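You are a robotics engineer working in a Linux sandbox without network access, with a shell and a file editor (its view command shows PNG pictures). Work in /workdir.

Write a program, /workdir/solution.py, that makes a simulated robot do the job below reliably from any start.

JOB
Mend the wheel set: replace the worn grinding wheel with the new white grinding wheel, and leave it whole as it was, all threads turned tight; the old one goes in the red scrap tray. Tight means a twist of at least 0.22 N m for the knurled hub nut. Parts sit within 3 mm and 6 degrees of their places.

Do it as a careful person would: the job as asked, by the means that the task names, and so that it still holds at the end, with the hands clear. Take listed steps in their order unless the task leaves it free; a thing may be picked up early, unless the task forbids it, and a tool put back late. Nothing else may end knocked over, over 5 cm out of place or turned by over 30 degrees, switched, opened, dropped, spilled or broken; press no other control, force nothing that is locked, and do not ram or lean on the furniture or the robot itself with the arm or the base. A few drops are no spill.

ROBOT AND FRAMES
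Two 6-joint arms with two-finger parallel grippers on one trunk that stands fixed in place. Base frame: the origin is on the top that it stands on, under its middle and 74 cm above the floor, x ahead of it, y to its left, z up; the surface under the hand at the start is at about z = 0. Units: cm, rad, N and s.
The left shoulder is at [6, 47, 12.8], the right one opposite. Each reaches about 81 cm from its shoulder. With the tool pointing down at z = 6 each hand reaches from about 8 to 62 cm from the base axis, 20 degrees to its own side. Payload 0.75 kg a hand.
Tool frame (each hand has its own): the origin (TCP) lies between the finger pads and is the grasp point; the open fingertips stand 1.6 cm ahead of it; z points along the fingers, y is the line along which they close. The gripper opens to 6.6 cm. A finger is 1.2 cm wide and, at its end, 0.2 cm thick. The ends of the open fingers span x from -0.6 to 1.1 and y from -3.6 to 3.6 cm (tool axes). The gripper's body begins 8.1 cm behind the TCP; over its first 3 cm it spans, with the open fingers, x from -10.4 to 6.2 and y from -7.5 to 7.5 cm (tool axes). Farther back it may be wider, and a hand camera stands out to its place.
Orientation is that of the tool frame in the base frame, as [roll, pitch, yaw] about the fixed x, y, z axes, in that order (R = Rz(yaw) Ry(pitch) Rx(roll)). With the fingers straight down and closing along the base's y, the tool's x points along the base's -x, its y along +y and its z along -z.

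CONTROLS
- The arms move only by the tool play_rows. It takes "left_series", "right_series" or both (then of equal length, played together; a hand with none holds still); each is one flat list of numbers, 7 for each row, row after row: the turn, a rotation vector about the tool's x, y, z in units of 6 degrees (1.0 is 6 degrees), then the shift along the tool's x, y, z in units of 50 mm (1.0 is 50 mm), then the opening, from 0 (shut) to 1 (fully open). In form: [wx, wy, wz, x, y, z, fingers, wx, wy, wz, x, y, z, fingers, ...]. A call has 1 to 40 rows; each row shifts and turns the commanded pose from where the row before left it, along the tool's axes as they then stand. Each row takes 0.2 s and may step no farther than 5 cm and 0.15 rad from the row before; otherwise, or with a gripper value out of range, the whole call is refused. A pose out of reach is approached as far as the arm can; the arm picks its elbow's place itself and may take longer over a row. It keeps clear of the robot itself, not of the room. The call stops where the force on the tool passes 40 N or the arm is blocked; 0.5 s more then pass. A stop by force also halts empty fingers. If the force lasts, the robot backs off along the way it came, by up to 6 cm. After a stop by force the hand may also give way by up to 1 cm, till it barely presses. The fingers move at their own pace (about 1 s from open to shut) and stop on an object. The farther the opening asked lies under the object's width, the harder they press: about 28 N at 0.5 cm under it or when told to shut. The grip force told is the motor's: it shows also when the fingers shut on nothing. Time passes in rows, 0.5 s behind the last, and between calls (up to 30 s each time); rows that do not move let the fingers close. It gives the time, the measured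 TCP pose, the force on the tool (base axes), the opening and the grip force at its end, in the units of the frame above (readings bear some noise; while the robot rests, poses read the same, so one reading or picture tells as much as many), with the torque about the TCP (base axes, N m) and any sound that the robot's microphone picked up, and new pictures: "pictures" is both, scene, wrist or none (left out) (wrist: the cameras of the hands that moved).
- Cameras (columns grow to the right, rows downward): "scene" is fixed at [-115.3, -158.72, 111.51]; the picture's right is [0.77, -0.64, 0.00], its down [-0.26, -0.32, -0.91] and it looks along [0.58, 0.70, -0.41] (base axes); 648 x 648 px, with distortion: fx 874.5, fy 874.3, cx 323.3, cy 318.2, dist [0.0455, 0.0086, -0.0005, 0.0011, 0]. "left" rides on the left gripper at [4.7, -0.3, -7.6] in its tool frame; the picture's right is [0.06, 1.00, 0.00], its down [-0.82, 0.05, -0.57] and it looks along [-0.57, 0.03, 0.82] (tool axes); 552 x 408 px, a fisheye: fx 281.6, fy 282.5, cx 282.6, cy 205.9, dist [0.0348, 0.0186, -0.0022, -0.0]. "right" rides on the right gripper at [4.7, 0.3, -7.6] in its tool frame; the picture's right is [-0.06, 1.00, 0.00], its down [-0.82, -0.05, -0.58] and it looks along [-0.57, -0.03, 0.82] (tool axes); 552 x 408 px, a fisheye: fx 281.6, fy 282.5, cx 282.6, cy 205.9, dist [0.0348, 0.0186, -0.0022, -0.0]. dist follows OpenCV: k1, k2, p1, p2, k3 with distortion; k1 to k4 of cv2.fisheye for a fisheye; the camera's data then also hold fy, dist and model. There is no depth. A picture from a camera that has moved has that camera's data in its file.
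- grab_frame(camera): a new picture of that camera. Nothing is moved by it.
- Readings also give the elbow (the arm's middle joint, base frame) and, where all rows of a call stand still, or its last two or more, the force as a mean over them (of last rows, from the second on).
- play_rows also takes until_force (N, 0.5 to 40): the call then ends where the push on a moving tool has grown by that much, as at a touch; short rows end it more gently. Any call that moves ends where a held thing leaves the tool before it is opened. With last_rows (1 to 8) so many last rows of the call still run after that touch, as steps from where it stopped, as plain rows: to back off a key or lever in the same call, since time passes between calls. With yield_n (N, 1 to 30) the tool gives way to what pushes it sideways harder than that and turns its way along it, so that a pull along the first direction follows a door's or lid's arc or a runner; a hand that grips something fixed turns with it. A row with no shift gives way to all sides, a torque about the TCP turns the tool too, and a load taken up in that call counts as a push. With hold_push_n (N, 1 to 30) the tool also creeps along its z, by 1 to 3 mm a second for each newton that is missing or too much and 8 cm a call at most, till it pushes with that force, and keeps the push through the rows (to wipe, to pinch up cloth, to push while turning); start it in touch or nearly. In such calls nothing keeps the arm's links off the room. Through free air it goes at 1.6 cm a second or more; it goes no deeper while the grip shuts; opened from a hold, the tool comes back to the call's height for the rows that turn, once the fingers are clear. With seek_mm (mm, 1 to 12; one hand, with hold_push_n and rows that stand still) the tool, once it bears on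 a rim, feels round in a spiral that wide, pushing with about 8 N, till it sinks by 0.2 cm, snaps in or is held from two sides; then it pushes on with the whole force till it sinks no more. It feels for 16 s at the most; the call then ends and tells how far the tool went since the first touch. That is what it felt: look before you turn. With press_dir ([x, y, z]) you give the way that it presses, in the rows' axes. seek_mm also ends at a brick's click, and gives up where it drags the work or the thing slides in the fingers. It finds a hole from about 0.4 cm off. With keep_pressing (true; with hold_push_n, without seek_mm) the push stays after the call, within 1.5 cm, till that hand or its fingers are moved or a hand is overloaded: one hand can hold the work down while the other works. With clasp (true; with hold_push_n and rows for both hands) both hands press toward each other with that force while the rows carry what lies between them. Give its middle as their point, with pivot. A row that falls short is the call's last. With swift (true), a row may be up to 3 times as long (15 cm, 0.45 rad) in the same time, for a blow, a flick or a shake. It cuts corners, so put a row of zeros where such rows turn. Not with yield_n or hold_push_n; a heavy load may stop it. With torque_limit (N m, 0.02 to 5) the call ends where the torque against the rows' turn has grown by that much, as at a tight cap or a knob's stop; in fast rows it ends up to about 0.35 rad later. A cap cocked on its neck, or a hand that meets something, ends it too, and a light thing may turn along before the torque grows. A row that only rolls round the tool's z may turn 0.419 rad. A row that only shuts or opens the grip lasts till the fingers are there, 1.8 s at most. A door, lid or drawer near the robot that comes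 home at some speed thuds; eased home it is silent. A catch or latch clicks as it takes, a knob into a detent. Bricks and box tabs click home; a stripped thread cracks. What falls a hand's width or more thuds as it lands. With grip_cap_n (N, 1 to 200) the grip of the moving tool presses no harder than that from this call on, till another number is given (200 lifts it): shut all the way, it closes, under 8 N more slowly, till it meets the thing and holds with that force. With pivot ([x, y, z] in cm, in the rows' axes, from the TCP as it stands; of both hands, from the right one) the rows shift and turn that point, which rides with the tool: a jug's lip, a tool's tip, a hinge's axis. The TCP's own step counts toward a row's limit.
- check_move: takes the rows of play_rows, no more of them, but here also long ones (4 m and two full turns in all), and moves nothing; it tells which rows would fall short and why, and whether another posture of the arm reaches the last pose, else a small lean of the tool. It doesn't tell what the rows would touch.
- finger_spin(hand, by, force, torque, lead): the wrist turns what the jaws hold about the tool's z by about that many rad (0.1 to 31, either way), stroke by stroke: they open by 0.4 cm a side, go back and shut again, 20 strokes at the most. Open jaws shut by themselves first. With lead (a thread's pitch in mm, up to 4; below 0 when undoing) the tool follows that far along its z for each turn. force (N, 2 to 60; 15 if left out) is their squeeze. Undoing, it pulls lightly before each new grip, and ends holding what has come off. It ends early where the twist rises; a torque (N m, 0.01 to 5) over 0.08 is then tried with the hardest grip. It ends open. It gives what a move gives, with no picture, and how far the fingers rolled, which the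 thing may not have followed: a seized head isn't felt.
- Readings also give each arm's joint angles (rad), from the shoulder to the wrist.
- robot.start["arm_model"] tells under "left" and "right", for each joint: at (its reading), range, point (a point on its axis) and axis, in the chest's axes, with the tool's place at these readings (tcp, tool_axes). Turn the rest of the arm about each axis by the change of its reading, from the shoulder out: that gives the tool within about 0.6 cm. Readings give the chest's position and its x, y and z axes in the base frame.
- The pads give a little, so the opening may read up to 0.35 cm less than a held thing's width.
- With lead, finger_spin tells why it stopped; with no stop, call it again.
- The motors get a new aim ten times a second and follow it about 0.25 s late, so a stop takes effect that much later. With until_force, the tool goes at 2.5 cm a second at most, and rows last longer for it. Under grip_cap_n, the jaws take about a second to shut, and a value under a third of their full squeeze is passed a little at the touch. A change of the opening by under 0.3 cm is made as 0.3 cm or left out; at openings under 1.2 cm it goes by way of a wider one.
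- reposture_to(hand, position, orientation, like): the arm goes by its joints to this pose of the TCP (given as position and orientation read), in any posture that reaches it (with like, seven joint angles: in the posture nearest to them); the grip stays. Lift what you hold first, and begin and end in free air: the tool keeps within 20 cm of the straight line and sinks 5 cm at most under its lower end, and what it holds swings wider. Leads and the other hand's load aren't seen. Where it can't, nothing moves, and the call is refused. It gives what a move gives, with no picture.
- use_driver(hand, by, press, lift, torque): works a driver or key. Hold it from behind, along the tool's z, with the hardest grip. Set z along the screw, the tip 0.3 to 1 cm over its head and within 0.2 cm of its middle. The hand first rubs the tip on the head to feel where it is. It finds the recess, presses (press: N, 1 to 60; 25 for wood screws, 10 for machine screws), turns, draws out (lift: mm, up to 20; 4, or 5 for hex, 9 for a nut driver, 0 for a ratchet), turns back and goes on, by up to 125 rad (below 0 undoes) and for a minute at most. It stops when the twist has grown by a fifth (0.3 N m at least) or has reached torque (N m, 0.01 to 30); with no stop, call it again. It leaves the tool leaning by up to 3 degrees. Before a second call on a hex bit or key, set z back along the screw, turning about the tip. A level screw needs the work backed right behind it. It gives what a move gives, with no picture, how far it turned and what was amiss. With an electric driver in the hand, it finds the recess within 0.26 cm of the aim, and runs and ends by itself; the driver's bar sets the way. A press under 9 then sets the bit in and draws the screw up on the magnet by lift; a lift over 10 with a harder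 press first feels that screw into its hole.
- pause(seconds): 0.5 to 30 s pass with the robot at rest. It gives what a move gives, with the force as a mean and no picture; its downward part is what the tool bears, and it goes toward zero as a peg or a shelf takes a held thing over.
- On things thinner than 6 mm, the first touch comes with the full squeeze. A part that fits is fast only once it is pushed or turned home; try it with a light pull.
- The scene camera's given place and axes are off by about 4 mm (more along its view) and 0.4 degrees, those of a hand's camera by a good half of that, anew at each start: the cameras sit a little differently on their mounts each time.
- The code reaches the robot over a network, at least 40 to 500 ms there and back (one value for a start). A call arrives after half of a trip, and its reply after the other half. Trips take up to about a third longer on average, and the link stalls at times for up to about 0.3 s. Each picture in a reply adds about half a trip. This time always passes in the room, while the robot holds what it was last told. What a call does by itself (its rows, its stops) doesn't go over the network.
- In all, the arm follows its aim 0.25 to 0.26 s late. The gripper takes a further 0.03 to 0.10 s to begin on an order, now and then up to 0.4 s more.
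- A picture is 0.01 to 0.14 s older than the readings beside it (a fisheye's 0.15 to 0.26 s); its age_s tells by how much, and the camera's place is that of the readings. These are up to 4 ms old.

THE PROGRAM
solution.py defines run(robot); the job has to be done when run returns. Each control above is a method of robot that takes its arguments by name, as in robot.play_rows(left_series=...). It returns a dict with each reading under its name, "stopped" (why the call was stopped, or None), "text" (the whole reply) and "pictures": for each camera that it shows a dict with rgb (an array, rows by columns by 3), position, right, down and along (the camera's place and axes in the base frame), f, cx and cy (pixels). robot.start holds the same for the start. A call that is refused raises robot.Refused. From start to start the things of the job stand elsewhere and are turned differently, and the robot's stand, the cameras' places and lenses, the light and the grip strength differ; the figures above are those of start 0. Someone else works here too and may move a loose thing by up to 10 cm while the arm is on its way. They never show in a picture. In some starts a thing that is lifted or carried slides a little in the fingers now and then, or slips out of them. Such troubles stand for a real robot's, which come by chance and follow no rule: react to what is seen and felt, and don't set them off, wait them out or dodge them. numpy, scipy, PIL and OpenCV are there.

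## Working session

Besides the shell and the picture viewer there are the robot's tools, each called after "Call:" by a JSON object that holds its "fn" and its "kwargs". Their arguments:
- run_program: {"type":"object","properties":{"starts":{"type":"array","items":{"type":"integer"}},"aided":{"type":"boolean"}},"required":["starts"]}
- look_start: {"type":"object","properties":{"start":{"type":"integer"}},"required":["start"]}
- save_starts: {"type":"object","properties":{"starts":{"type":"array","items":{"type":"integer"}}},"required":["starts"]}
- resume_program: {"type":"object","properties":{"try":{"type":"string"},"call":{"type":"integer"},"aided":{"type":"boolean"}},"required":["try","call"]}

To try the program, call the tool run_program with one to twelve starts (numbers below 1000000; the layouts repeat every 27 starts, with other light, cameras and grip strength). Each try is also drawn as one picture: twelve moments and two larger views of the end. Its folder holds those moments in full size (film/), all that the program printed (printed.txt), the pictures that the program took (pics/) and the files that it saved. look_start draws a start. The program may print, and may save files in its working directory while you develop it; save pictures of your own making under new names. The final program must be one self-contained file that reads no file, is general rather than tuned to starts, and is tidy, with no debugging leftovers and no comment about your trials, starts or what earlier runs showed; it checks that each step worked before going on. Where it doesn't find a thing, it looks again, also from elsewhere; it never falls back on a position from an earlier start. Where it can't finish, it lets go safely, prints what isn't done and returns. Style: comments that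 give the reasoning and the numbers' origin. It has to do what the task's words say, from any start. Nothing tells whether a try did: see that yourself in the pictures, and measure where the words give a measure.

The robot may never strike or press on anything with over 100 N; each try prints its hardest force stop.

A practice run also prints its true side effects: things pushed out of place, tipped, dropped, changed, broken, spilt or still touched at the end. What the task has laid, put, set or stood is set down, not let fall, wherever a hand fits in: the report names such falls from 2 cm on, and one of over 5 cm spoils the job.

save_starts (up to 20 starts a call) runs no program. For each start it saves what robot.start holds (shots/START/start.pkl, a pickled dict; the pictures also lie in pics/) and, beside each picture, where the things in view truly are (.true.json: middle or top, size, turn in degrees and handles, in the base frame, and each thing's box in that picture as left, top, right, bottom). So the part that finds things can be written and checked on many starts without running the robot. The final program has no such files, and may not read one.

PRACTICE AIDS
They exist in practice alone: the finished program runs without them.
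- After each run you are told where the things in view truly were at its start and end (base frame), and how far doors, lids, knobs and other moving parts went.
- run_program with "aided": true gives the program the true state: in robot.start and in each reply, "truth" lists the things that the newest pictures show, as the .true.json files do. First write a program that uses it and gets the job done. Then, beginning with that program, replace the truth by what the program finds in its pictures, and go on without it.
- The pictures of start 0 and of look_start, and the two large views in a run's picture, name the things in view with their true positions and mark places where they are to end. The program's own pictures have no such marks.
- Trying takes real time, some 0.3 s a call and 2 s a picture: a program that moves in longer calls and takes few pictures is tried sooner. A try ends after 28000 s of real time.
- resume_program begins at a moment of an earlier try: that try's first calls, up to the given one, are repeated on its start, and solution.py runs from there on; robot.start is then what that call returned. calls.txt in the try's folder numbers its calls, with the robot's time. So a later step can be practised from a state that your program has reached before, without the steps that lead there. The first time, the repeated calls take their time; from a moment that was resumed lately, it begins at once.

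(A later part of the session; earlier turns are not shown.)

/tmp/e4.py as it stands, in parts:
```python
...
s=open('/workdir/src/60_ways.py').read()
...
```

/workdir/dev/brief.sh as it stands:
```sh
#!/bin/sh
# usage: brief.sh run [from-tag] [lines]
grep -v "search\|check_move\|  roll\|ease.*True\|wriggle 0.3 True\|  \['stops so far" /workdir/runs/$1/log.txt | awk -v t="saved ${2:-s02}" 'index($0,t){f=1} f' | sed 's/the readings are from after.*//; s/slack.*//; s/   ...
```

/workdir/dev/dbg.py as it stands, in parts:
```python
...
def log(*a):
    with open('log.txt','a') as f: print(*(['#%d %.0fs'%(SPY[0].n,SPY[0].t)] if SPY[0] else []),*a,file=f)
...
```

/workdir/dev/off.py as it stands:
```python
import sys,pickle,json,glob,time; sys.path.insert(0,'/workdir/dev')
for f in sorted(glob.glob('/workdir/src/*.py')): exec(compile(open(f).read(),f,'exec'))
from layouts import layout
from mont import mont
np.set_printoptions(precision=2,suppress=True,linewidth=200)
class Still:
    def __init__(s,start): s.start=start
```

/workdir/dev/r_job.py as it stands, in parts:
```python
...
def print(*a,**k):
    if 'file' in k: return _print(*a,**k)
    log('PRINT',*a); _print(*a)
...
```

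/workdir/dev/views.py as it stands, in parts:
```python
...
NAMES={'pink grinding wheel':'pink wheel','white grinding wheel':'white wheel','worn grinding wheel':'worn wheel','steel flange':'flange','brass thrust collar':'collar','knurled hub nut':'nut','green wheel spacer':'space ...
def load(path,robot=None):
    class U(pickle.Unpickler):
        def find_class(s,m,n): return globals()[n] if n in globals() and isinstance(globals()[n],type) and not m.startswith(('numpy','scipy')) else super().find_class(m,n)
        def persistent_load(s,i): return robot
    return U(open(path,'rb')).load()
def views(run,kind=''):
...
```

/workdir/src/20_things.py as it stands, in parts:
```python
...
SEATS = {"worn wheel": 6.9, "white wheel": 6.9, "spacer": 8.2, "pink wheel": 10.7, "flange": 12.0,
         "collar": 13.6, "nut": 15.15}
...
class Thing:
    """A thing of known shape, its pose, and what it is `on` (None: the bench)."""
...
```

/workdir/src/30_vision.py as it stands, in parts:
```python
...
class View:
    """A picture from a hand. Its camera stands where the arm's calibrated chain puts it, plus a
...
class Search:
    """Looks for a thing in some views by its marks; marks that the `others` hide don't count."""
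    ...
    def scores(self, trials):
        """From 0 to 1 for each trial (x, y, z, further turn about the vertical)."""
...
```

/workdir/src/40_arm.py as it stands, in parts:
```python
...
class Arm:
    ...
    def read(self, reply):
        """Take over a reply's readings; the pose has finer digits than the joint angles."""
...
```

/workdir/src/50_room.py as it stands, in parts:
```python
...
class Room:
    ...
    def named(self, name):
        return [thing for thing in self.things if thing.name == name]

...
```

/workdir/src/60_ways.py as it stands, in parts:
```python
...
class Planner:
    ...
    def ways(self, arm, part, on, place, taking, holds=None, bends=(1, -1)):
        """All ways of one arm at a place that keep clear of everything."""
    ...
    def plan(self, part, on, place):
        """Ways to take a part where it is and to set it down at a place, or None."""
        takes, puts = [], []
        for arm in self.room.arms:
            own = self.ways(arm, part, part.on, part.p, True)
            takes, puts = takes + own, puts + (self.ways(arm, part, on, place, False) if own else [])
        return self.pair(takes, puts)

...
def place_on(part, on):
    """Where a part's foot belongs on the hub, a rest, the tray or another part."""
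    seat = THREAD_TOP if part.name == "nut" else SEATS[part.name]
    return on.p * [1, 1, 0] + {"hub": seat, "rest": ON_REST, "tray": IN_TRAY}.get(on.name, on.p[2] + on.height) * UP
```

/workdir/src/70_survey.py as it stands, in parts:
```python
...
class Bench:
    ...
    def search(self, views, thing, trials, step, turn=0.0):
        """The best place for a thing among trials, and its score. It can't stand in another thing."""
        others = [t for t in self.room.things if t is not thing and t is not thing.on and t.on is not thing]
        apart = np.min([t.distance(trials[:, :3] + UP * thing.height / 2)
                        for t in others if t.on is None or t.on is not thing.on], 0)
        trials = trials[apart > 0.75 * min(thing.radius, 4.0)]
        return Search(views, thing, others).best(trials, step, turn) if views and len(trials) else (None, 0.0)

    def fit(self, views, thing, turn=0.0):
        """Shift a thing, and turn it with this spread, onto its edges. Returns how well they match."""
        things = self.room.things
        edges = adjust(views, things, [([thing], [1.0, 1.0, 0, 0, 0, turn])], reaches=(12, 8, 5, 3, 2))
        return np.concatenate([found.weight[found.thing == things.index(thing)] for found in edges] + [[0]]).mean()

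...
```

```bash
cd /workdir; grep -v search runs/045_start159/log.txt | awk '{n=substr($1,2)+0} n>=90 && n<=135' | cut -c1-520; python3 - <<'E'
import pickle,numpy as np
np.set_printoptions(precision=2,suppress=True,linewidth=200)
R=pickle.load(open('/workdir/runs/045_start159/rec.pkl','rb'))
for r in R:
    if 112<=r['n']<=126 or 60<=r['n']<=68:
        c=r['call']; k=[v for kk,v in c[1].items() if kk.endswith('series')]
        print(r['n'],c[0],r['q'],r['F'],r['stack'][-3:], np.reshape(k[0],(-1,7)).sum(0) if k else '', len(k[0])//7 if k else '')
E
```

```text
#90 182s   roll 2.85 -> 2.84 twist 0.01 lag [0.1  0.04 0.12] gap 6.19
#93 187s   roll -2.85 -> -2.84 twist 0.01 lag [0.05 0.07 0.14] gap 4.91
#95 191s   roll 1.43 -> 1.42 twist 0.01 lag [ 0.01 -0.02  0.25] gap 6.6
#99 196s   ease right True z 18.28 lag [-0.04 -0.01 -0.48] gap 4.88 true [ 0.   0.  17.6] tilt 0
#100 198s    play_rows stopped in row 4 (right hand): the held thing left the tool; the commanded pose is now the measured one []
#100 198s   ease right False z 20.04 lag [0. 0. 0.] gap 0.0 true [ 0.   0.  16.8] tilt 0
#103 201s PRINT Trying again, since the nut is not in the fingers.
#104 201s LOCATE nut [12.23  2.63 18.14] err [-0.01  0.09  2.34] tilt 0.3/0 true [12.0, 2.5, 16.8]
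#112 210s   on rim False nut [12.56  2.75 15.15] err [ 0.33  0.19 -0.65] tilt 0.0/0 true [12.0, 2.5, 16.8]
#112 210s LOCATED nut [12.56  2.75 15.15] err [ 0.33  0.19 -0.65] tilt 0.0/0 true [12.0, 2.5, 16.8] hub
#112 210s PICK nut right bearing 345 roll 0 clear 2.1 [ 1.45  0.54  0.86 -0.02  1.75 -1.45]
#116 218s    check_move  ['every row is in reach']
#118 220s   ease right True z 17.95 lag [0.01 0.04 0.13] gap 6.6 
#119 221s   ease right True z 17.16 lag [-0.01  0.    0.11] gap 6.6 
#121 226s   roll 2.85 -> 2.84 twist 0.01 lag [-0.03  0.05  0.14] gap 6.2
#124 230s    play_rows stopped in row 7 (right hand): the force on the tool passed its limit at 53 N (the readings are from after the stop); the commanded pose is now the measured one ['stops so far: 1, the hardest at 53 N']
#124 230s   roll -2.85 -> 1.10 twist 0.07 lag [0. 0. 0.] gap 0.0
#125 231s    play_rows  ['stops so far: 1, the hardest at 53 N']
#126 232s    play_rows  ['stops so far: 1, the hardest at 53 N']
#126 232s   roll 2.85 -> 2.84 twist 0.03 lag [0.61 0.16 1.41] gap 6.23
#127 232s       TRUTH knurled hub nut [13.5 -3.2 14.6] -> [18.6  1.6  2. ] 152
#127 234s    play_rows  ['heard: thud', 'stops so far: 1, the hardest at 53 N']
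#128 235s    play_rows  ['stops so far: 1, the hardest at 53 N']
#129 236s    play_rows  ['stops so far: 1, the hardest at 53 N']
#130 237s    play_rows  ['stops so far: 1, the hardest at 53 N']
#131 238s    play_rows  ['stops so far: 1, the hardest at 53 N']
#132 242s    play_rows  ['stops so far: 1, the hardest at 53 N']
#132 242s   roll -2.85 -> -2.78 twist 0.91 lag [ 0.14  0.15 -0.2 ] gap 2.51
#133 243s    play_rows  ['stops so far: 1, the hardest at 53 N']
#134 247s    play_rows  ['stops so far: 1, the hardest at 53 N']
#134 247s   roll 2.85 -> 2.84 twist 0.03 lag [ 0.1   0.18 -0.  ] gap 6.22
#135 248s    play_rows  ['stops so far: 1, the hardest at 53 N']
60 play_rows [ 1.45  0.52  0.98 -0.02  1.65  1.43] [2.5, 18.6, 5.0] ['play', 'send2', 'send'] [ 0.   -0.   -0.02  0.01  0.    0.31  4.  ] 4
61 play_rows [ 1.45  0.52  1.01 -0.02  1.62  1.43] [2.0, 18.5, 4.2] ['play', 'send2', 'send'] [ 0.   -0.   -0.01  0.    0.    0.15  3.  ] 3
62 play_rows [ 1.45  0.52  1.01 -0.02  1.62  1.43] [0.0, 5.8, 2.2] ['play', 'send2', 'send'] [ 0.15  0.02  0.01 -0.01  0.03  0.15  0.94] 1
63 play_rows [ 1.45  0.52  1.01 -0.02  1.62  2.84] [0.2, 4.3, 0.6] ['roll', 'send2', 'send'] [ 0.    0.   13.52  0.    0.    0.    3.76] 4
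64 play_rows [ 1.45  0.52  1.01 -0.02  1.62  2.84] [0.1, 6.9, 2.7] ['play', 'send2', 'send'] [ 0.   -0.   -0.13  0.    0.    0.    0.94] 1
65 play_rows [ 1.45  0.52  1.01 -0.02  1.62  2.83] [0.6, 6.5, 2.1] ['play', 'send2', 'send'] [-0.    0.    0.04 -0.   -0.   -0.    0.  ] 1
66 play_rows [ 1.45  0.51  1.01 -0.02  1.62 -2.83] [-0.6, -2.1, -0.1] ['roll', 'send2', 'send'] [  0.     0.   -54.34   0.     0.     0.     0.  ] 15
67 play_rows [ 1.45  0.51  1.01 -0.02  1.62 -2.84] [1.2, 3.1, 0.6] ['play', 'send2', 'send'] [ 0.    0.   -0.    0.    0.    0.    0.94] 1
68 play_rows [ 1.45  0.51  1.01 -0.02  1.62  2.84] [1.6, 6.1, 1.4] ['roll', 'send2', 'send'] [ 0.    0.   54.43  0.    0.    0.   14.09] 15
113 reposture_to [ 0.   -0.41  1.68  0.    1.88 -0.  ] [7.1, 0.0, 4.4] ['go_home', 'travel', 'swing']  
114 reposture_to [ 1.45  0.54  0.86 -0.02  1.75 -1.45] [-1.7, -17.0, -5.9] ['pick_up', 'travel', 'swing']  
115 play_rows [ 1.45  0.54  0.86 -0.02  1.75 -1.45] [0.3, 3.8, 1.4] ['play', 'send2', 'send'] [ 0.06 -0.05  0.06  0.03  0.07 -0.15  1.  ] 1
117 play_rows [ 1.45  0.54  0.9  -0.02  1.71 -1.45] [1.8, 19.1, 4.4] ['play', 'send2', 'send'] [ 0.15 -0.02 -0.01  0.    0.04  0.03  1.  ] 1
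118 play_rows [ 1.45  0.53  0.96 -0.02  1.66 -1.45] [2.8, 18.3, 4.8] ['play', 'send2', 'send'] [-0.    0.   -0.02 -0.01 -0.    0.31  4.  ] 4
119 play_rows [ 1.45  0.53  0.99 -0.02  1.63 -1.45] [3.4, 18.7, 4.2] ['play', 'send2', 'send'] [ 0.    0.   -0.01 -0.   -0.    0.15  3.  ] 3
120 play_rows [ 1.45  0.53  0.99 -0.02  1.63 -1.45] [-0.4, -6.1, -3.7] ['play', 'send2', 'send'] [-0.15  0.02  0.01 -0.   -0.03  0.15  0.94] 1
121 play_rows [ 1.45  0.53  0.99 -0.02  1.63  2.84] [0.6, 6.8, 2.9] ['roll', 'send2', 'send'] [ 0.    0.   41.07  0.    0.    0.   10.33] 11
122 play_rows [ 1.45  0.52  1.   -0.02  1.63  2.84] [3.0, 18.6, 3.6] ['play', 'send2', 'send'] [-0.04  0.15 -0.21 -0.05 -0.11 -0.15  0.94] 1
123 play_rows [ 1.45  0.52  1.   -0.02  1.63  2.84] [0.3, 7.0, 0.1] ['play', 'send2', 'send'] [ 0.04 -0.15  0.06  0.02  0.04  0.15  0.  ] 1
124 play_rows [1.5  0.51 1.02 0.03 1.68 1.1 ] [-6.0, -5.6, 1.9] ['roll', 'send2', 'send'] [  0.     0.   -54.34   0.     0.     0.     0.  ] 15
125 play_rows [1.49 0.51 1.02 0.02 1.66 1.1 ] [1.2, 13.4, 1.3] ['play', 'send2', 'send'] [-0.27 -0.13 -0.01  0.02 -0.01 -0.28  0.94] 1
126 play_rows [1.49 0.48 1.03 0.02 1.66 2.84] [0.6, 6.9, 2.8] ['roll', 'send2', 'send'] [ 0.    0.   16.69  0.    0.    0.    4.7 ] 5
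```

```bash
cd /workdir; cat src/30_vision.py | sed -n 1,140p; cat > /tmp/b.py <<'E'
import re,glob,numpy as np
rows=[]
for f in sorted(glob.glob('/workdir/runs/0[34]*/log.txt')):
    S=[];prev=None
    for l in open(f):
        m=re.search(r'^#(\d+).* search (\w+) (\d+) \[([^\]]*)\] ([\d.]+)',l)
        if m:
            if m[1]!=prev: S=[]
            prev=m[1]; S.append((np.array(m[4].split(),float),float(m[5]),int(m[3])))
        m=re.search(r'on rim (\w+) (\w+) \[([^\]]*)\] err \[([^\]]*)\] tilt [\d.]+/(\d+)',l)
        if m and S:
            p=np.array(m[3].split(),float); e=np.array(m[4].split(),float)
            c=min(S if m[1]=='True' else S[:-1] or S,key=lambda s:np.linalg.norm(s[0][:3]-p))
            rows.append((m[2],m[1],np.linalg.norm(e[:2])<1.5 and abs(e[2])<2.5,c[1],c[2],int(m[5]),f[14:27],p))
for name in ('nut','collar','flange','spacer'):
    for rim in ('False','True'):
        for ok in (True,False):
            print(name,'rim' if rim=='True' else 'flat','TRUE ' if ok else 'false',' '.join('%.2f%s%s'%(r[3],'h'*int(r[7][2]>13.5 or (name=='flange' and r[7][2]>11.9)),'t'*(10<r[5]%180<170)) for r in sorted(rows,key=lambda r:r[3]) if r[0]==name and r[1]==rim and r[2]==ok))
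E
python3 /tmp/b.py
```

```text
# ---------------------------------------------------------------- pictures

# The hull of one finger in the tool frame (x, y beyond its inner tip, z).
FINGER_HULL = np.array([(-0.6, 0, 1.7), (0.7, 0, 1.7), (0.7, 0.3, 1.7), (3.4, 0.4, -4.8), (3.4, 2.9, -4.8),
                        (-3, 0.4, -5.5), (-3, 2.9, -5.5), (-2.4, 0.5, -8), (-2.4, 3, -8), (2, 3, -7)])


def tint(colour):
    """A colour without its brightness; the offset keeps the grain of dark pixels out of it."""
    return unit(colour + 12.0)


def likeness(colour, expected):
    return np.exp(-np.square(tint(colour) - tint(expected)).sum(-1) / 0.04)


def camera_axes(picture):
    left, _, right = np.linalg.svd(np.column_stack([picture[k] for k in ("right", "down", "along")]))
    return left @ right


class View:
    """A picture from a hand. Its camera stands where the arm's calibrated chain puts it, plus a
    `slack` (shift and turn) of its own."""

    def __init__(self, picture, arm, room):
        self.picture, self.arm, self.q = picture, arm, arm.q.copy()
        self.rgb = picture["rgb"].astype(np.float32)
        self.slack = np.zeros(6)
        self.place()
        self.mask_fingers(arm.gap)
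        self.balance(room)

    def mounted(self):
        p, R = self.arm.chain.pose(self.q)
        error = self.arm.chain.error
        return p + R @ (self.arm.camera_p + error[11:14]), R @ from_rotvec(error[14:]) @ self.arm.camera_R

    def place(self):
        p, R = self.mounted()
        self.p, self.R = p + self.slack[:3], from_rotvec(self.slack[3:]) @ R

    def error_jacobian(self):
        """How the camera shifts and turns with each of the arm's error figures."""
        error, columns = self.arm.chain.error, []
        p, R = self.mounted()
        for i in range(len(error)):
            error[i] += 1e-4
            p1, R1 = self.mounted()
            error[i] -= 1e-4
            columns.append(np.r_[p1 - p, to_rotvec(R1 @ R.T)] / 1e-4)
        return np.array(columns).T

    def mask_fingers(self, gap):
        p, R = self.arm.chain.pose(self.q)
        mask = np.zeros(self.rgb.shape[:2], np.uint8)
        for side in (-1, 1):
            hull = (FINGER_HULL + [0, gap / 2, 0]) * [1, side, 1]
            points = np.array([a + t * (b - a) for a in hull for b in hull for t in (0, 0.25, 0.5)])
            cv2.fillConvexPoly(mask, cv2.convexHull(self.project(points @ R.T + p).astype(np.int32)), 1)
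        self.clear = cv2.dilate(mask, np.ones((17, 17), np.uint8)) == 0
        fingers = self.rgb[mask > 0]
        self.black = fingers[fingers.max(1) <= max(70, np.percentile(fingers.max(1), 20))].mean(0) + 1e-3

    def balance(self, room):
        """Take out exposure and colour cast by the bench: that is what shows between the known
        things round the work and is somewhat bluer than the black fingers."""
        P = np.mgrid[-23:24:1.5, -45:46:1.5, 0:1].reshape(3, -1).T + [room.middle[0], 0, 0]
        uv, bare = self.project(P), cast_rays(room.things, self.p, unit(P - self.p))[2] == 0
        seen = self.sample(uv[None])[0][self.shows(uv) & bare] + 1
        bluer = seen[:, 2] / seen[:, 0] * self.black[0] / self.black[2]
        seen = seen[(bluer > 1.06) & (bluer < 1.7) & (seen[:, 1] > 45)]
        if len(seen) > 40:
            self.arm.gain = COLOURS["bench"] / np.median(seen, 0)
        self.rgb *= self.arm.gain

    def off_centre(self, angle):
        """The fisheye's distance from the picture's centre, in focal lengths, for an angle off its axis."""
        return angle * np.polyval(np.r_[self.picture["dist"][::-1], 1], angle * angle)

    def project(self, P):
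        X, picture = (P - self.p) @ self.R, self.picture
        r = np.hypot(X[..., :1], X[..., 1:2]) + 1e-9
        scale = self.off_centre(np.minimum(np.arctan2(r, X[..., 2:]), 1.6)) / r
        return X[..., :2] * scale * [picture["f"], picture["fy"]] + [picture["cx"], picture["cy"]]

    def depths(self, things):
        """How far each pixel's ray goes till it meets one of the things, for every fourth pixel."""
        picture, angles = self.picture, np.linspace(0, 1.6, 80)
        v, u = np.mgrid[2:self.rgb.shape[0]:4, 2:self.rgb.shape[1]:4]
        x, y = (u - picture["cx"]) / picture["f"], (v - picture["cy"]) / picture["fy"]
        r = np.hypot(x, y) + 1e-9
        angle = np.interp(r, self.off_centre(angles), angles)
        rays = np.stack([x / r * np.sin(angle), y / r * np.sin(angle), np.cos(angle)], -1) @ self.R.T
        return cast_rays(things, self.p, rays.reshape(-1, 3))[0].reshape(u.shape)

    def coloured(self, name):
        """How much each pixel has a named colour, from 0 to 1; shade and shine are allowed for."""
        expected = np.array(COLOURS[name], np.float32)
        # A channel that the camera has clipped may well have been as bright as expected.
        seen = np.where(self.picture["rgb"] > 248, np.maximum(self.rgb, expected), self.rgb)
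        seen = cv2.GaussianBlur(seen, (0, 0), 0.8)
        spread = 0.065 + 0.33 * np.linalg.norm(tint(expected) - tint(0 * expected))  # strong colours vary more
        brighter = np.log((seen.mean(2) + 20) / (expected.mean() + 20))
        off = (np.square((tint(seen) - tint(expected)) / spread).sum(2)
               + np.square(brighter / (1.0 if name in ("steel", "brass", "red") else 0.65)))
        return 1 / (1 + off ** 2)

    def misfit(self, thing, things):
        """The area in which the picture disagrees with the silhouette of a thing of one colour."""
        covered = self.depths([thing]) < self.depths([t for t in things if t is not thing])
        return (np.abs(covered - self.coloured(thing.colour)[2::4, 2::4]) * self.clear[2::4, 2::4]).sum()

    def shows(self, uv, border=4):
        """Which pixel places lie in the picture and not behind the hand's own fingers."""
        limit = np.array(self.clear.shape[::-1]) - 1
        inside = ((uv > border) & (uv < limit - border)).all(-1)
        at = np.clip(uv, 0, limit).round().astype(int)
        return inside & self.clear[at[..., 1], at[..., 0]]

    def sample(self, uv):
        uv = uv.astype(np.float32)
        return cv2.remap(self.rgb, uv[..., 0], uv[..., 1], cv2.INTER_LINEAR, borderMode=cv2.BORDER_REPLICATE)


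class Search:
    """Looks for a thing in some views by its marks; marks that the `others` hide don't count."""

    def __init__(self, views, thing, others):
        self.views, self.thing = views, thing
        self.marks = rim_marks(thing) if thing.on_rim else MARKS[thing.name]
        self.depths = [view.depths([t for t in others if t is not thing]) for view in views]
        self.colours = [{colour: view.coloured(colour) for _, colour, _ in self.marks} for view in views]

    def scores(self, trials):
        """From 0 to 1 for each trial (x, y, z, further turn about the vertical)."""
        trials = np.atleast_2d(trials)
        turns, total = about(2, trials[:, 3]) @ self.thing.R, 1.0
nut flat TRUE  0.70t 0.75t 0.80h 0.83 0.85 0.87h 0.88 0.88 0.88 0.88h 0.90 0.90 0.90 0.90 0.90 0.90 0.90 0.91 0.91 0.91 0.92 0.92 0.92 0.92h 0.93 0.93 0.93 0.93 0.93 0.93 0.93h 0.93h 0.93h 0.94 0.94 0.94 0.94 0.94h 0.94h 0.94h 0.94h 0.94h 0.94h 0.94h 0.94h 0.95 0.95 0.95h 0.96 0.96h 0.96h 0.96h 0.97 0.98h
nut flat false 0.35 0.37 0.40 0.45 0.53 0.57 0.57 0.57 0.58 0.63 0.64 0.64 0.64 0.73
nut rim TRUE  0.70t 0.71t 0.80ht
nut rim false 0.65 0.71h
collar flat TRUE  0.51 0.60h 0.60h 0.61 0.63h 0.63 0.68 0.68h 0.68ht 0.70h 0.70 0.74 0.74h 0.74 0.74 0.75ht 0.76h 0.78 0.79h 0.79 0.80ht 0.80 0.80h 0.83 0.84 0.85 0.86 0.88 0.91 0.92 0.94 0.94 0.95 0.96 0.96 0.96 0.97
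collar flat false 0.32 0.33 0.35 0.40 0.47 0.47 0.92
collar rim TRUE  0.81
collar rim false 
flange flat TRUE  0.59 0.59 0.60 0.60 0.60 0.60 0.61 0.61 0.61 0.61 0.61 0.62h 0.62 0.68 0.76t 0.77t 0.79h 0.79 0.83t 0.86 0.86 0.87 0.87 0.87 0.87h 0.88h 0.89 0.89 0.89 0.90 0.90h 0.91h 0.91h 0.92h 0.93h 0.95h 0.95h 0.95h
flange flat false 0.48 0.50 0.51 0.52ht 0.53 0.55ht 0.55 0.55 0.58 0.59ht 0.60 0.61ht 0.61 0.62h 0.64t 0.69 0.69 0.72h 0.72h 0.72 0.73 0.73 0.73 0.73 0.74h 0.74 0.74t 0.75h 0.76 0.76 0.76h 0.77 0.77 0.77h 0.78 0.78t 0.79 0.80 0.80 0.80 0.90 0.91h 0.92
flange rim TRUE  
flange rim false 0.67t
spacer flat TRUE  0.71 0.73 0.74 0.75 0.76 0.76 0.76 0.76 0.76 0.76 0.76 0.76 0.77 0.78 0.78 0.78 0.79 0.79 0.81 0.84 0.85 0.85 0.87 0.89 0.91 0.91 0.92 0.92 0.92 0.92 0.93 0.93 0.93
spacer flat false 0.35 0.38 0.38 0.39 0.41 0.45 0.48 0.51 0.54
spacer rim TRUE  0.76t 0.77t 0.77t 0.77t 0.78t 0.78t 0.78t 0.78t 0.78t 0.78t 0.79t 0.79t 0.79t 0.80t 0.81t 0.81t 0.81t 0.81t 0.82t 0.82t 0.85t 0.87t
spacer rim false 
```

```bash
cd /workdir; cat src/30_vision.py | sed -n 140,280p; cat dev/sviews.py; head -20 dev/views.py
```

```text
        turns, total = about(2, trials[:, 3]) @ self.thing.R, 1.0
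        for points, colour, wanted in self.marks:
            P = trials[:, None, :3] + points @ np.swapaxes(turns, 1, 2)
            good = seen = 0
            for view, depths, colours in zip(self.views, self.depths, self.colours):
                uv = view.project(P)
                shown = view.shows(uv)
                u, v = np.moveaxis((uv * shown[..., None]).round().astype(int), -1, 0)
                shown &= np.linalg.norm(P - view.p, axis=-1) < depths[v // 4, u // 4] + 1.5
                like = colours[colour][v, u]
                good, seen = good + (shown * (like if wanted else 1 - like)).sum(1), seen + shown.sum(1)
            total = total * good / np.maximum(seen, 0.5 * len(points))  # half of a group has to be in view
        return total ** (1 / len(self.marks))

    def best(self, trials, step, turn=0.0):
        """The best of trials that lie `step` and `turn` apart, refined between them, and its score."""
        for _ in range(4):
            scores = self.scores(trials)
            # The score has a flat top, so take the middle of that.
            found = trials[scores.argmax()]
            near = (np.abs(trials - found) <= [1.01 * step, 1.01 * step, 0.01, 1.01 * turn]).all(1)
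            found = trials[near & (scores >= scores.max() - 0.01)].mean(0)
            step, turn = step / 2, turn / 2
            trials = found + np.mgrid[-2:3, -2:3, 0:1, -2:3].reshape(4, -1).T * [step, step, 0, turn]
            trials = np.unique(trials, axis=0)
        return found, scores.max()


class Edges:
    """The edges of the things that a view should show, with the colours on their two sides."""

    def __init__(self, view, things, spacing=4.0):
        self.view = view
        pixel, rows = 1 / view.picture["f"], []
        for i, thing in enumerate(things):
            if thing.outlined:
                own, along = thing.outline(view.p, spacing * pixel * np.linalg.norm(thing.p - view.p))
                rows.append(np.column_stack([own, own @ thing.R.T + thing.p, along @ thing.R.T,
                                             np.full(len(own), i)]))
        rows = np.vstack(rows)
        rows = rows[view.shows(view.project(rows[:, 3:6]))]
        rays = unit(rows[:, 3:6] - view.p)
        across = unit(np.cross(rays, rows[:, 6:9]))
        depth = cast_rays(things, view.p, rays)[0]
        (_, a, face_a), (_, b, face_b), (_, _, wide_a), (_, _, wide_b) = (
            cast_rays(things, view.p, rays + across * pixel * k) for k in (0.7, -0.7, 2.5, -2.5))
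        # Keep edges that nothing hides and that have 2.5 pixels of one face on either side.
        keep = ((depth > np.linalg.norm(rows[:, 3:6] - view.p, axis=1) - 0.15) & (face_a != face_b)
                & (face_a == wide_a) & (face_b == wide_b))
        rows, self.a, self.b = rows[keep], a[keep], b[keep]
        self.own, self.P, self.thing = rows[:, :3], rows[:, 3:6], rows[:, 9].astype(int)
        self.uv = view.project(self.P)
        along = unit(view.project(self.P + 0.01 * rows[:, 6:9]) - self.uv)
        self.normal = along[:, ::-1] * [1, -1]
        outward = view.project(self.P + 0.01 * across[keep]) - self.uv
        self.normal *= np.sign((outward * self.normal).sum(1))[:, None]
        self.target, self.score = self.uv, np.zeros(len(rows))
        self.miss = self.weight = self.score

    def match(self, reach):
        """Find each edge in the picture within `reach` pixels along its normal."""
        if not len(self.uv):
            return
        s = np.arange(-reach - 3, reach + 3.01, 0.5)
        line = self.uv[:, None] + s[:, None] * self.normal[:, None]
        sideways = self.normal[:, None, ::-1] * [1, -1]
        colours = np.mean([self.view.sample(line + k * sideways) for k in (-1.2, 0, 1.2)], 0)
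        a = (colours[:, 9:-3] + colours[:, 8:-4] + colours[:, 7:-5]) / 3
        b = (colours[:, 3:-9] + colours[:, 4:-8] + colours[:, 5:-7]) / 3
        step, s = np.linalg.norm(a - b, axis=2), s[6:-6]
        like_a = likeness(colours[:, 11:-1], self.a[:, None])
        like_b = likeness(colours[:, 1:-11], self.b[:, None])
        sense = np.maximum((unit(a - b) * unit(self.a - self.b)[:, None]).sum(2), 0)
        contrast = np.tanh(step / (0.06 * np.linalg.norm(a + b, axis=2) + 5))
        score = contrast * (0.25 + 0.75 * sense) * (0.3 * (like_a + like_b) + 0.4 * like_a * like_b)
        peak = np.pad((step[:, 1:-1] >= step[:, :-2]) & (step[:, 1:-1] > step[:, 2:]), ((0, 0), (1, 1)))
        j = np.clip((score * peak * np.exp(-0.5 * (s / reach) ** 2)).argmax(1), 1, len(s) - 2)
        i = np.arange(len(j))
        before, at, after = step[i, j - 1], step[i, j], step[i, j + 1]
        offset = s[j] + 0.25 * np.clip((before - after) / np.minimum(before - 2 * at + after, -1e-6), -1, 1)
        self.target = self.uv + offset[:, None] * self.normal
        self.score = (score * peak)[i, j]


def adjust(views, things, loose=(), slack=(0.03, 0.001), arms=(), reaches=(6, 4, 3, 2), edges=None):
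    """Fit poses so that the things' edges fall on those in the pictures (robust Gauss-Newton).

    loose: (things that move as one, spreads of their shift and turn), one entry for each group.
    slack: spreads (cm, rad) of each hand camera's own shift and turn.
    arms: the arms whose error figures are fitted too.
    edges: matches to begin with. Returns the matches of each view."""
    first_view, first_arm = 6 * len(loose), 6 * (len(loose) + len(views))
    count = len(ERROR_SPREAD)
    spreads = np.concatenate([spread for _, spread in loose] + [np.repeat(slack, 3)] * len(views)
                             + [ERROR_SPREAD] * len(arms))
    stiffness = 1 / np.maximum(spreads, 1e-6) ** 2
    moved = np.zeros(first_view)
    for reach in reaches:
        if edges is None or reach is not reaches[0]:
            edges = [Edges(view, things) for view in views]
            for found in edges:
                found.match(reach)
        by_error = [view.error_jacobian() if view.arm in arms else None for view in views]
        for _ in range(4):
            H = np.diag(stiffness)
            g = -stiffness * np.concatenate([moved] + [view.slack for view in views]
                                            + [arm.chain.error for arm in arms])
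            places, turns = np.array([t.p for t in things]), np.array([t.R for t in things])
            for k, (view, found) in enumerate(zip(views, edges)):
                P = places[found.thing] + np.einsum("nij,nj->ni", turns[found.thing], found.own)
                uv = view.project(P)
                G = np.stack([((view.project(P + 0.01 * e) - uv) * found.normal).sum(1) / 0.01
                              for e in np.eye(3)], 1)
                found.miss = ((found.target - uv) * found.normal).sum(1)
                found.weight = found.score * (found.score > 0.12) / (1 + (found.miss / (0.3 * reach)) ** 2) ** 2
                J = np.zeros((len(P), len(g)))
                for i, (group, _) in enumerate(loose):
                    of = np.isin(found.thing, [things.index(t) for t in group])
                    J[of, 6 * i:6 * i + 6] = np.hstack([G, np.cross(P - group[0].p, G)])[of]
                camera = -np.hstack([G, np.cross(P - view.p, G)])
                J[:, first_view + 6 * k:first_view + 6 * k + 6] = camera
                if by_error[k] is not None:
                    at = first_arm + count * arms.index(view.arm)
                    J[:, at:at + count] = camera @ by_error[k]
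                # Neighbouring edge points share their errors, so each counts as good to a pixel only.
                H += J.T @ (J * found.weight[:, None])
                g += J.T @ (found.miss * found.weight)
            step = np.linalg.solve(H, g)
            moved += step[:first_view]
            for i, (group, _) in enumerate(loose):
                pivot, turn = group[0].p, from_rotvec(step[6 * i + 3:6 * i + 6])
                for thing in group:
                    thing.p, thing.R = pivot + turn @ (thing.p - pivot) + step[6 * i:6 * i + 3], turn @ thing.R
            for i, arm in enumerate(arms):
                arm.chain.error += step[first_arm + count * i:first_arm + count * (i + 1)]
            for k, view in enumerate(views):
                view.slack += step[first_view + 6 * k:first_view + 6 * k + 6]
                view.place()
    return edges
exec(open('/workdir/dev/views.py').read())
import re,copy
def survey_views(run):
    (job,shift),n=load(sorted(glob.glob(run+'/s??.pkl'))[0])
    rec=pickle.load(open(run+'/rec.pkl','rb'))
    calls=[int(l.split()[0]) for l in open(run+'/calls.txt') if 'grab_frame' in l]
    calls=[c for c in calls if c<=n]
    pics=[p for p in sorted(glob.glob(run+'/pics/*.png')) if not os.path.basename(p).startswith('000') and 'scene' not in p][:len(calls)]
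    V=[]
    for c,p in zip(calls,pics):
        side='left' if 'left' in p else 'right'
        arm=[a for a in job.arms if a.side==side][0]
        pic=json.load(open(p[:-4]+'.json')); pic['rgb']=cv2.imread(p)[:,:,::-1].copy()
        r=[x for x in rec if x['side']==side and x['n']<=c][-1]
        arm.q=r['q']; arm.gap=6.6
        V.append(View(pic,arm,job.room))
    return job,shift,V[-12:]
def true_tray(run):
    for f in sorted(glob.glob(run+'/v??.pkl')):
        c=[t for t in pickle.load(open(f,'rb'))[5] if t['name']=='red scrap tray']
        if c: return c[0]
exec(open('/workdir/dev/off.py').read())
import os,types,traceback
NAMES={'pink grinding wheel':'pink wheel','white grinding wheel':'white wheel','worn grinding wheel':'worn wheel','steel flange':'flange','brass thrust collar':'collar','knurled hub nut':'nut','green wheel spacer':'spacer','wheel rest':'rest','red scrap tray':'tray','leaflet':'leaflet'}
def load(path,robot=None):
    class U(pickle.Unpickler):
        def find_class(s,m,n): return globals()[n] if n in globals() and isinstance(globals()[n],type) and not m.startswith(('numpy','scipy')) else super().find_class(m,n)
        def persistent_load(s,i): return robot
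    return U(open(path,'rb')).load()
def views(run,kind=''):
    (job,shift),_=load(sorted(glob.glob(run+'/s??.pkl'))[0])
    for f in sorted(glob.glob(run+'/v*_%s*.jpg'%kind)):
        pic,q,side,gap,things,truth=pickle.load(open(f.split('_'+f.split('_')[-1])[0]+'.pkl','rb'))
        arm=[a for a in job.arms if a.side==side][0]; arm.q=q; arm.gap=gap
        T=[Thing(n,p,R) for n,p,R in things]; tag=f.split('_')[-1][:-4]
        th=min([t for t in T if tag.endswith(t.name.replace(' ',''))],key=lambda t:np.linalg.norm(t.p-job.rest.p)); job.room.things=T; job.hub=[t for t in T if t.name=='hub'][0]
        for t in T:
            if t is not job.hub and np.linalg.norm((t.p-job.hub.p)[:2])<0.6 and t.p[2]<16: t.on=job.hub
            for r in T:
                if t.is_wheel and r.name=='rest' and np.linalg.norm((t.p-r.p)[:2])<1.5 and t.p[2]<4: t.on=r
                if t.is_wheel and r.name=='tray' and np.linalg.norm((t.p-r.p)[:2])<6 and t.p[2]<2: t.on=r
```

```bash
cd /workdir; cat > dev/t_false.py <<'E'
exec(open('/workdir/dev/views.py').read())
out=[]
for run in sorted(glob.glob('/workdir/runs/04[2-5]_*'))+sorted(glob.glob('/workdir/runs/038_*')):
    fs=sorted(glob.glob(run+'/v*_rim*.jpg'),key=lambda f:int(f.split('/v')[-1].split('_')[0]))
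    if not fs: continue
    (job,shift),_=load(sorted(glob.glob(run+'/s??.pkl'))[0])
    for f0,f1 in zip(fs[::2],fs[1::2]):
        V=[];name=f0.split('_rim')[-1][:-4]
        for f in (f0,f1):
            pic,q,side,gap,things,truth=pickle.load(open(f.split('_rim')[0]+'.pkl','rb'))
            arm=[a for a in job.arms if a.side==side][0]; arm.q=q; arm.gap=6.6
            T=[Thing(n,p,R) for n,p,R in things]; job.room.things=T
            V.append(View(pic,arm,job.room))
        th=[t for t in T if t.name==name]
        if not th: continue
        th=th[0]; tr=[t for t in truth if NAMES.get(t['name'])==name]
        if not tr: continue
        e=th.p+th.R[:,2]*th.height/2-shift-tr[0]['centre']
        ok=np.linalg.norm(e[:2])<1.2 and abs(e[2])<1.3
        sc=Search(V,th,T).scores(np.r_[th.p,0])[0]
        w=job.fit(V,th)
        out.append((name,th.on_rim,ok,sc,w,th.p[2],tr[0]['tilt'],f0))
pickle.dump(out,open('/tmp/false.pkl','wb'))
for name in ('nut','collar','flange','spacer'):
    for ok in (True,False):
        print(name,ok,'  '.join('%.2f/%.2f%s%s%s'%(r[4],r[3],'R'*int(r[1]),'h'*int(r[5]>=SEATS[name]-.1),'t'*(10<r[6]%180<170)) for r in sorted(out,key=lambda r:r[4]) if r[0]==name and r[2]==ok))
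E
export OMP_NUM_THREADS=1 OPENBLAS_NUM_THREADS=1; time python3 dev/t_false.py
```

```text
nut True 0.00/0.65  0.00/0.00  0.00/0.45  0.12/0.67t  0.17/0.66Rt  0.18/0.80h  0.19/0.91  0.20/0.91h  0.21/0.90  0.22/0.93  0.22/0.91  0.22/0.92  0.22/0.92  0.22/0.93h  0.23/0.87h  0.24/0.92  0.25/0.84h  0.25/0.93h  0.27/0.89  0.30/0.92h  0.30/0.95h  0.31/0.62h  0.35/0.74t  0.36/0.84  0.37/0.00h  0.40/0.98h  0.41/0.96h  0.41/0.91  0.43/0.92  0.45/0.90  0.46/0.88  0.47/0.92  0.47/0.92  0.48/0.91  0.48/0.92  0.49/0.88  0.50/0.92  0.51/0.82  0.53/0.89  0.53/0.77  0.57/0.90  0.57/0.94  0.60/0.92  0.65/0.66Rt
nut False 0.03/0.40  0.03/0.33  0.04/0.65  0.04/0.39  0.04/0.59  0.05/0.51  0.06/0.63  0.07/0.59  0.09/0.62  0.11/0.68  0.12/0.64  0.13/0.47R  0.15/0.59R  0.21/0.51  0.26/0.18  0.33/0.00
collar True 0.06/0.45ht  0.12/0.86ht  0.18/0.81h  0.22/0.82  0.24/0.53  0.24/0.85  0.26/0.58  0.26/0.63h  0.26/0.85h  0.27/0.68  0.30/0.73  0.31/0.87h  0.32/0.78  0.32/0.72  0.34/0.81  0.34/0.89  0.34/0.88h  0.34/0.93  0.35/0.82  0.35/0.85  0.39/0.91  0.39/0.90  0.39/0.89  0.41/0.93  0.42/0.91  0.43/0.94  0.44/0.92  0.44/0.85h  0.47/0.61  0.55/0.97  0.56/0.85  0.60/0.86
collar False 0.01/0.26  0.02/0.29  0.05/0.42  0.06/0.45  0.06/0.45  0.06/0.31  0.25/0.76R
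flange True 0.16/0.79t  0.16/0.78t  0.21/0.88h  0.23/0.82h  0.23/0.84h  0.24/0.80t  0.25/0.94h  0.26/0.89h  0.30/0.87h  0.30/0.86  0.32/0.86h  0.32/0.92h  0.33/0.96h  0.35/0.89  0.36/0.90  0.37/0.87  0.37/0.88  0.37/0.92h  0.40/0.93h  0.41/0.85  0.43/0.87  0.44/0.76
flange False 0.00/0.00t  0.01/0.55  0.01/0.41ht  0.02/0.57  0.03/0.73h  0.03/0.60  0.03/0.72t  0.04/0.58  0.04/0.61ht  0.04/0.55  0.05/0.58ht  0.05/0.59ht  0.06/0.58  0.06/0.55h  0.07/0.76h  0.11/0.47  0.13/0.51  0.15/0.63t  0.19/0.57Rt  0.21/0.74h  0.29/0.91
spacer True 0.24/0.91h  0.29/0.94h  0.30/0.94h  0.30/0.89h  0.32/0.91h  0.34/0.89h  0.35/0.91h  0.35/0.91h  0.35/0.87h  0.37/0.90h  0.37/0.90h  0.38/0.92h  0.38/0.92h  0.39/0.84  0.40/0.94h  0.41/0.91h  0.41/0.91  0.44/0.91h  0.45/0.91h  0.45/0.89  0.45/0.92  0.49/0.92  0.51/0.85  0.55/0.80  0.58/0.92  0.58/0.87  0.59/0.84  0.63/0.96
spacer False 0.00/0.20  0.03/0.34h  0.04/0.34h  0.04/0.43  0.05/0.44  0.06/0.44h  0.06/0.49h  0.07/0.49  0.18/0.55
real	1m56.883s
user	1m50.560s
sys	0m2.808s
```

```bash
cd /workdir; cat > /tmp/a.py <<'E'
exec(open('/workdir/dev/views.py').read())
(job,sh),n=load('/workdir/runs/045_start167/s09.pkl')
room=job.room; pl=job.planner; print(job.to_do[0])
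r=room.named('spacer')[0]; hub=job.hub
for a in job.arms: print(a.side,len(pl.ways(a,r,r.on,r.p,True)),len(pl.ways(a,r,hub,place_on(r,hub),False)))
t=time.time(); w=job.plan(r,'aside'); print(w[0].arm.side,w[1].place,time.time()-t)
r.p=w[1].place; print(job.plan(r,'hub'))
E
export OMP_NUM_THREADS=1 OPENBLAS_NUM_THREADS=1; python3 /tmp/a.py
```

```text
('spacer', 'hub')
left 23 23
right 0 0
left [33.62  9.39  1.5 ] 1.9264423847198486
(<__main__.Way object at 0x7f50c4e0eb10>, <__main__.Way object at 0x7f50c4eb8710>)
```

```bash
cd /workdir; sh dev/brief.sh 045_start167 s09 60 | grep -v TRUTH | head -24
```

```text
#280 491s saved s09
#280 491s PICK spacer left bearing 285 roll 0 clear 2.5
#285 498s refind True spacer [27.6 35.79 1.6 ] err [-0.13 0.09 -0.05] tilt 0.0/0 true [28.0, 35.7, 2.9]
#294 511s DROP spacer hand before call
#296 516s PRINT Trying again, since the spacer is not in the fingers.
#297 516s LOCATE spacer [17.69 7.54 18.32] err [ 3.26 -19.27 18.27] tilt 0.3/180 true [14.7, 26.8, 1.3]
#304 525s on rim False spacer [19.97 14.98 8.2 ] err [ 5.54 -11.82 8.15] tilt 0.0/180 true [14.7, 26.8, 1.3]
#310 536s on rim False spacer [19.95 15.01 8.2 ] err [ 5.53 -11.8 8.15] tilt 0.0/180 true [14.7, 26.8, 1.3]
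#318 553s on rim False spacer [14. 22.26 -0. ] err [-0.43 -4.55 -0.05] tilt 0.0/180 true [14.7, 26.8, 1.3]
#327 574s on rim False spacer [14.33 26.74 -0. ] err [-0.1 -0.07 -0.05] tilt 0.0/180 true [14.7, 26.8, 1.3]
#327 574s LOCATED spacer [14.33 26.74 -0. ] err [-0.1 -0.07 -0.05] tilt 0.0/180 true [14.7, 26.8, 1.3] None
#327 574s PICK spacer right bearing 255 roll -46 clear 0.5
#335 597s refind True spacer [14.33 26.69 -0. ] err [-0.1 -0.12 -0.05] tilt 0.0/180 true [14.7, 26.8, 1.3]
#353 622s grip [1.38 0.02 2.32] [-41.1 -0. -39.92] spacer [33.64 -6.75 6.09] err [0.11 0.06 0.04] tilt 0.5/180 true [33.8, -6.8, 7.3] 
#353 622s LOWER spacer [33.73 -6.5 0. ] bearing 270 clear 2.5
#361 632s refind True spacer [33.69 -6.32 0. ] err [ 0.16 0.08 -0.05] tilt 0.0/180 true [33.8, -6.4, 1.3]
#361 632s PICK spacer right bearing 270 roll 0 clear 2.5
#365 639s refind True spacer [33.65 -6.35 0. ] err [ 0.13 0.04 -0.05] tilt 0.0/180 true [33.8, -6.4, 1.3]
#377 654s grip [-0.04 0.03 2.42] [ -0. -0. -57.3] spacer [33.67 -6.47 6.57] err [0.15 0.02 0.02] tilt 0.1/180 true [33.8, -6.5, 7.8] 
#377 654s LOWER spacer [33.73 -6.5 0. ] bearing 270 clear 2.5
#383 662s refind True spacer [33.73 -6.56 -0. ] err [ 0.1 0.03 -0.05] tilt 0.0/180 true [33.9, -6.6, 1.3]
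#383 662s PICK spacer right bearing 270 roll 0 clear 2.5
#387 668s refind True spacer [33.74 -6.56 0. ] err [ 0.11 0.04 -0.05] tilt 0.0/180 true [33.9, -6.6, 1.3]
#399 683s grip [-0.01 0.02 2.61] [ -0. -0. -57.3] spacer [33.79 -6.43 6.71] err [0.06 0.06 0.06] tilt 0.5/180 true [34.0, -6.5, 7.9] 
```

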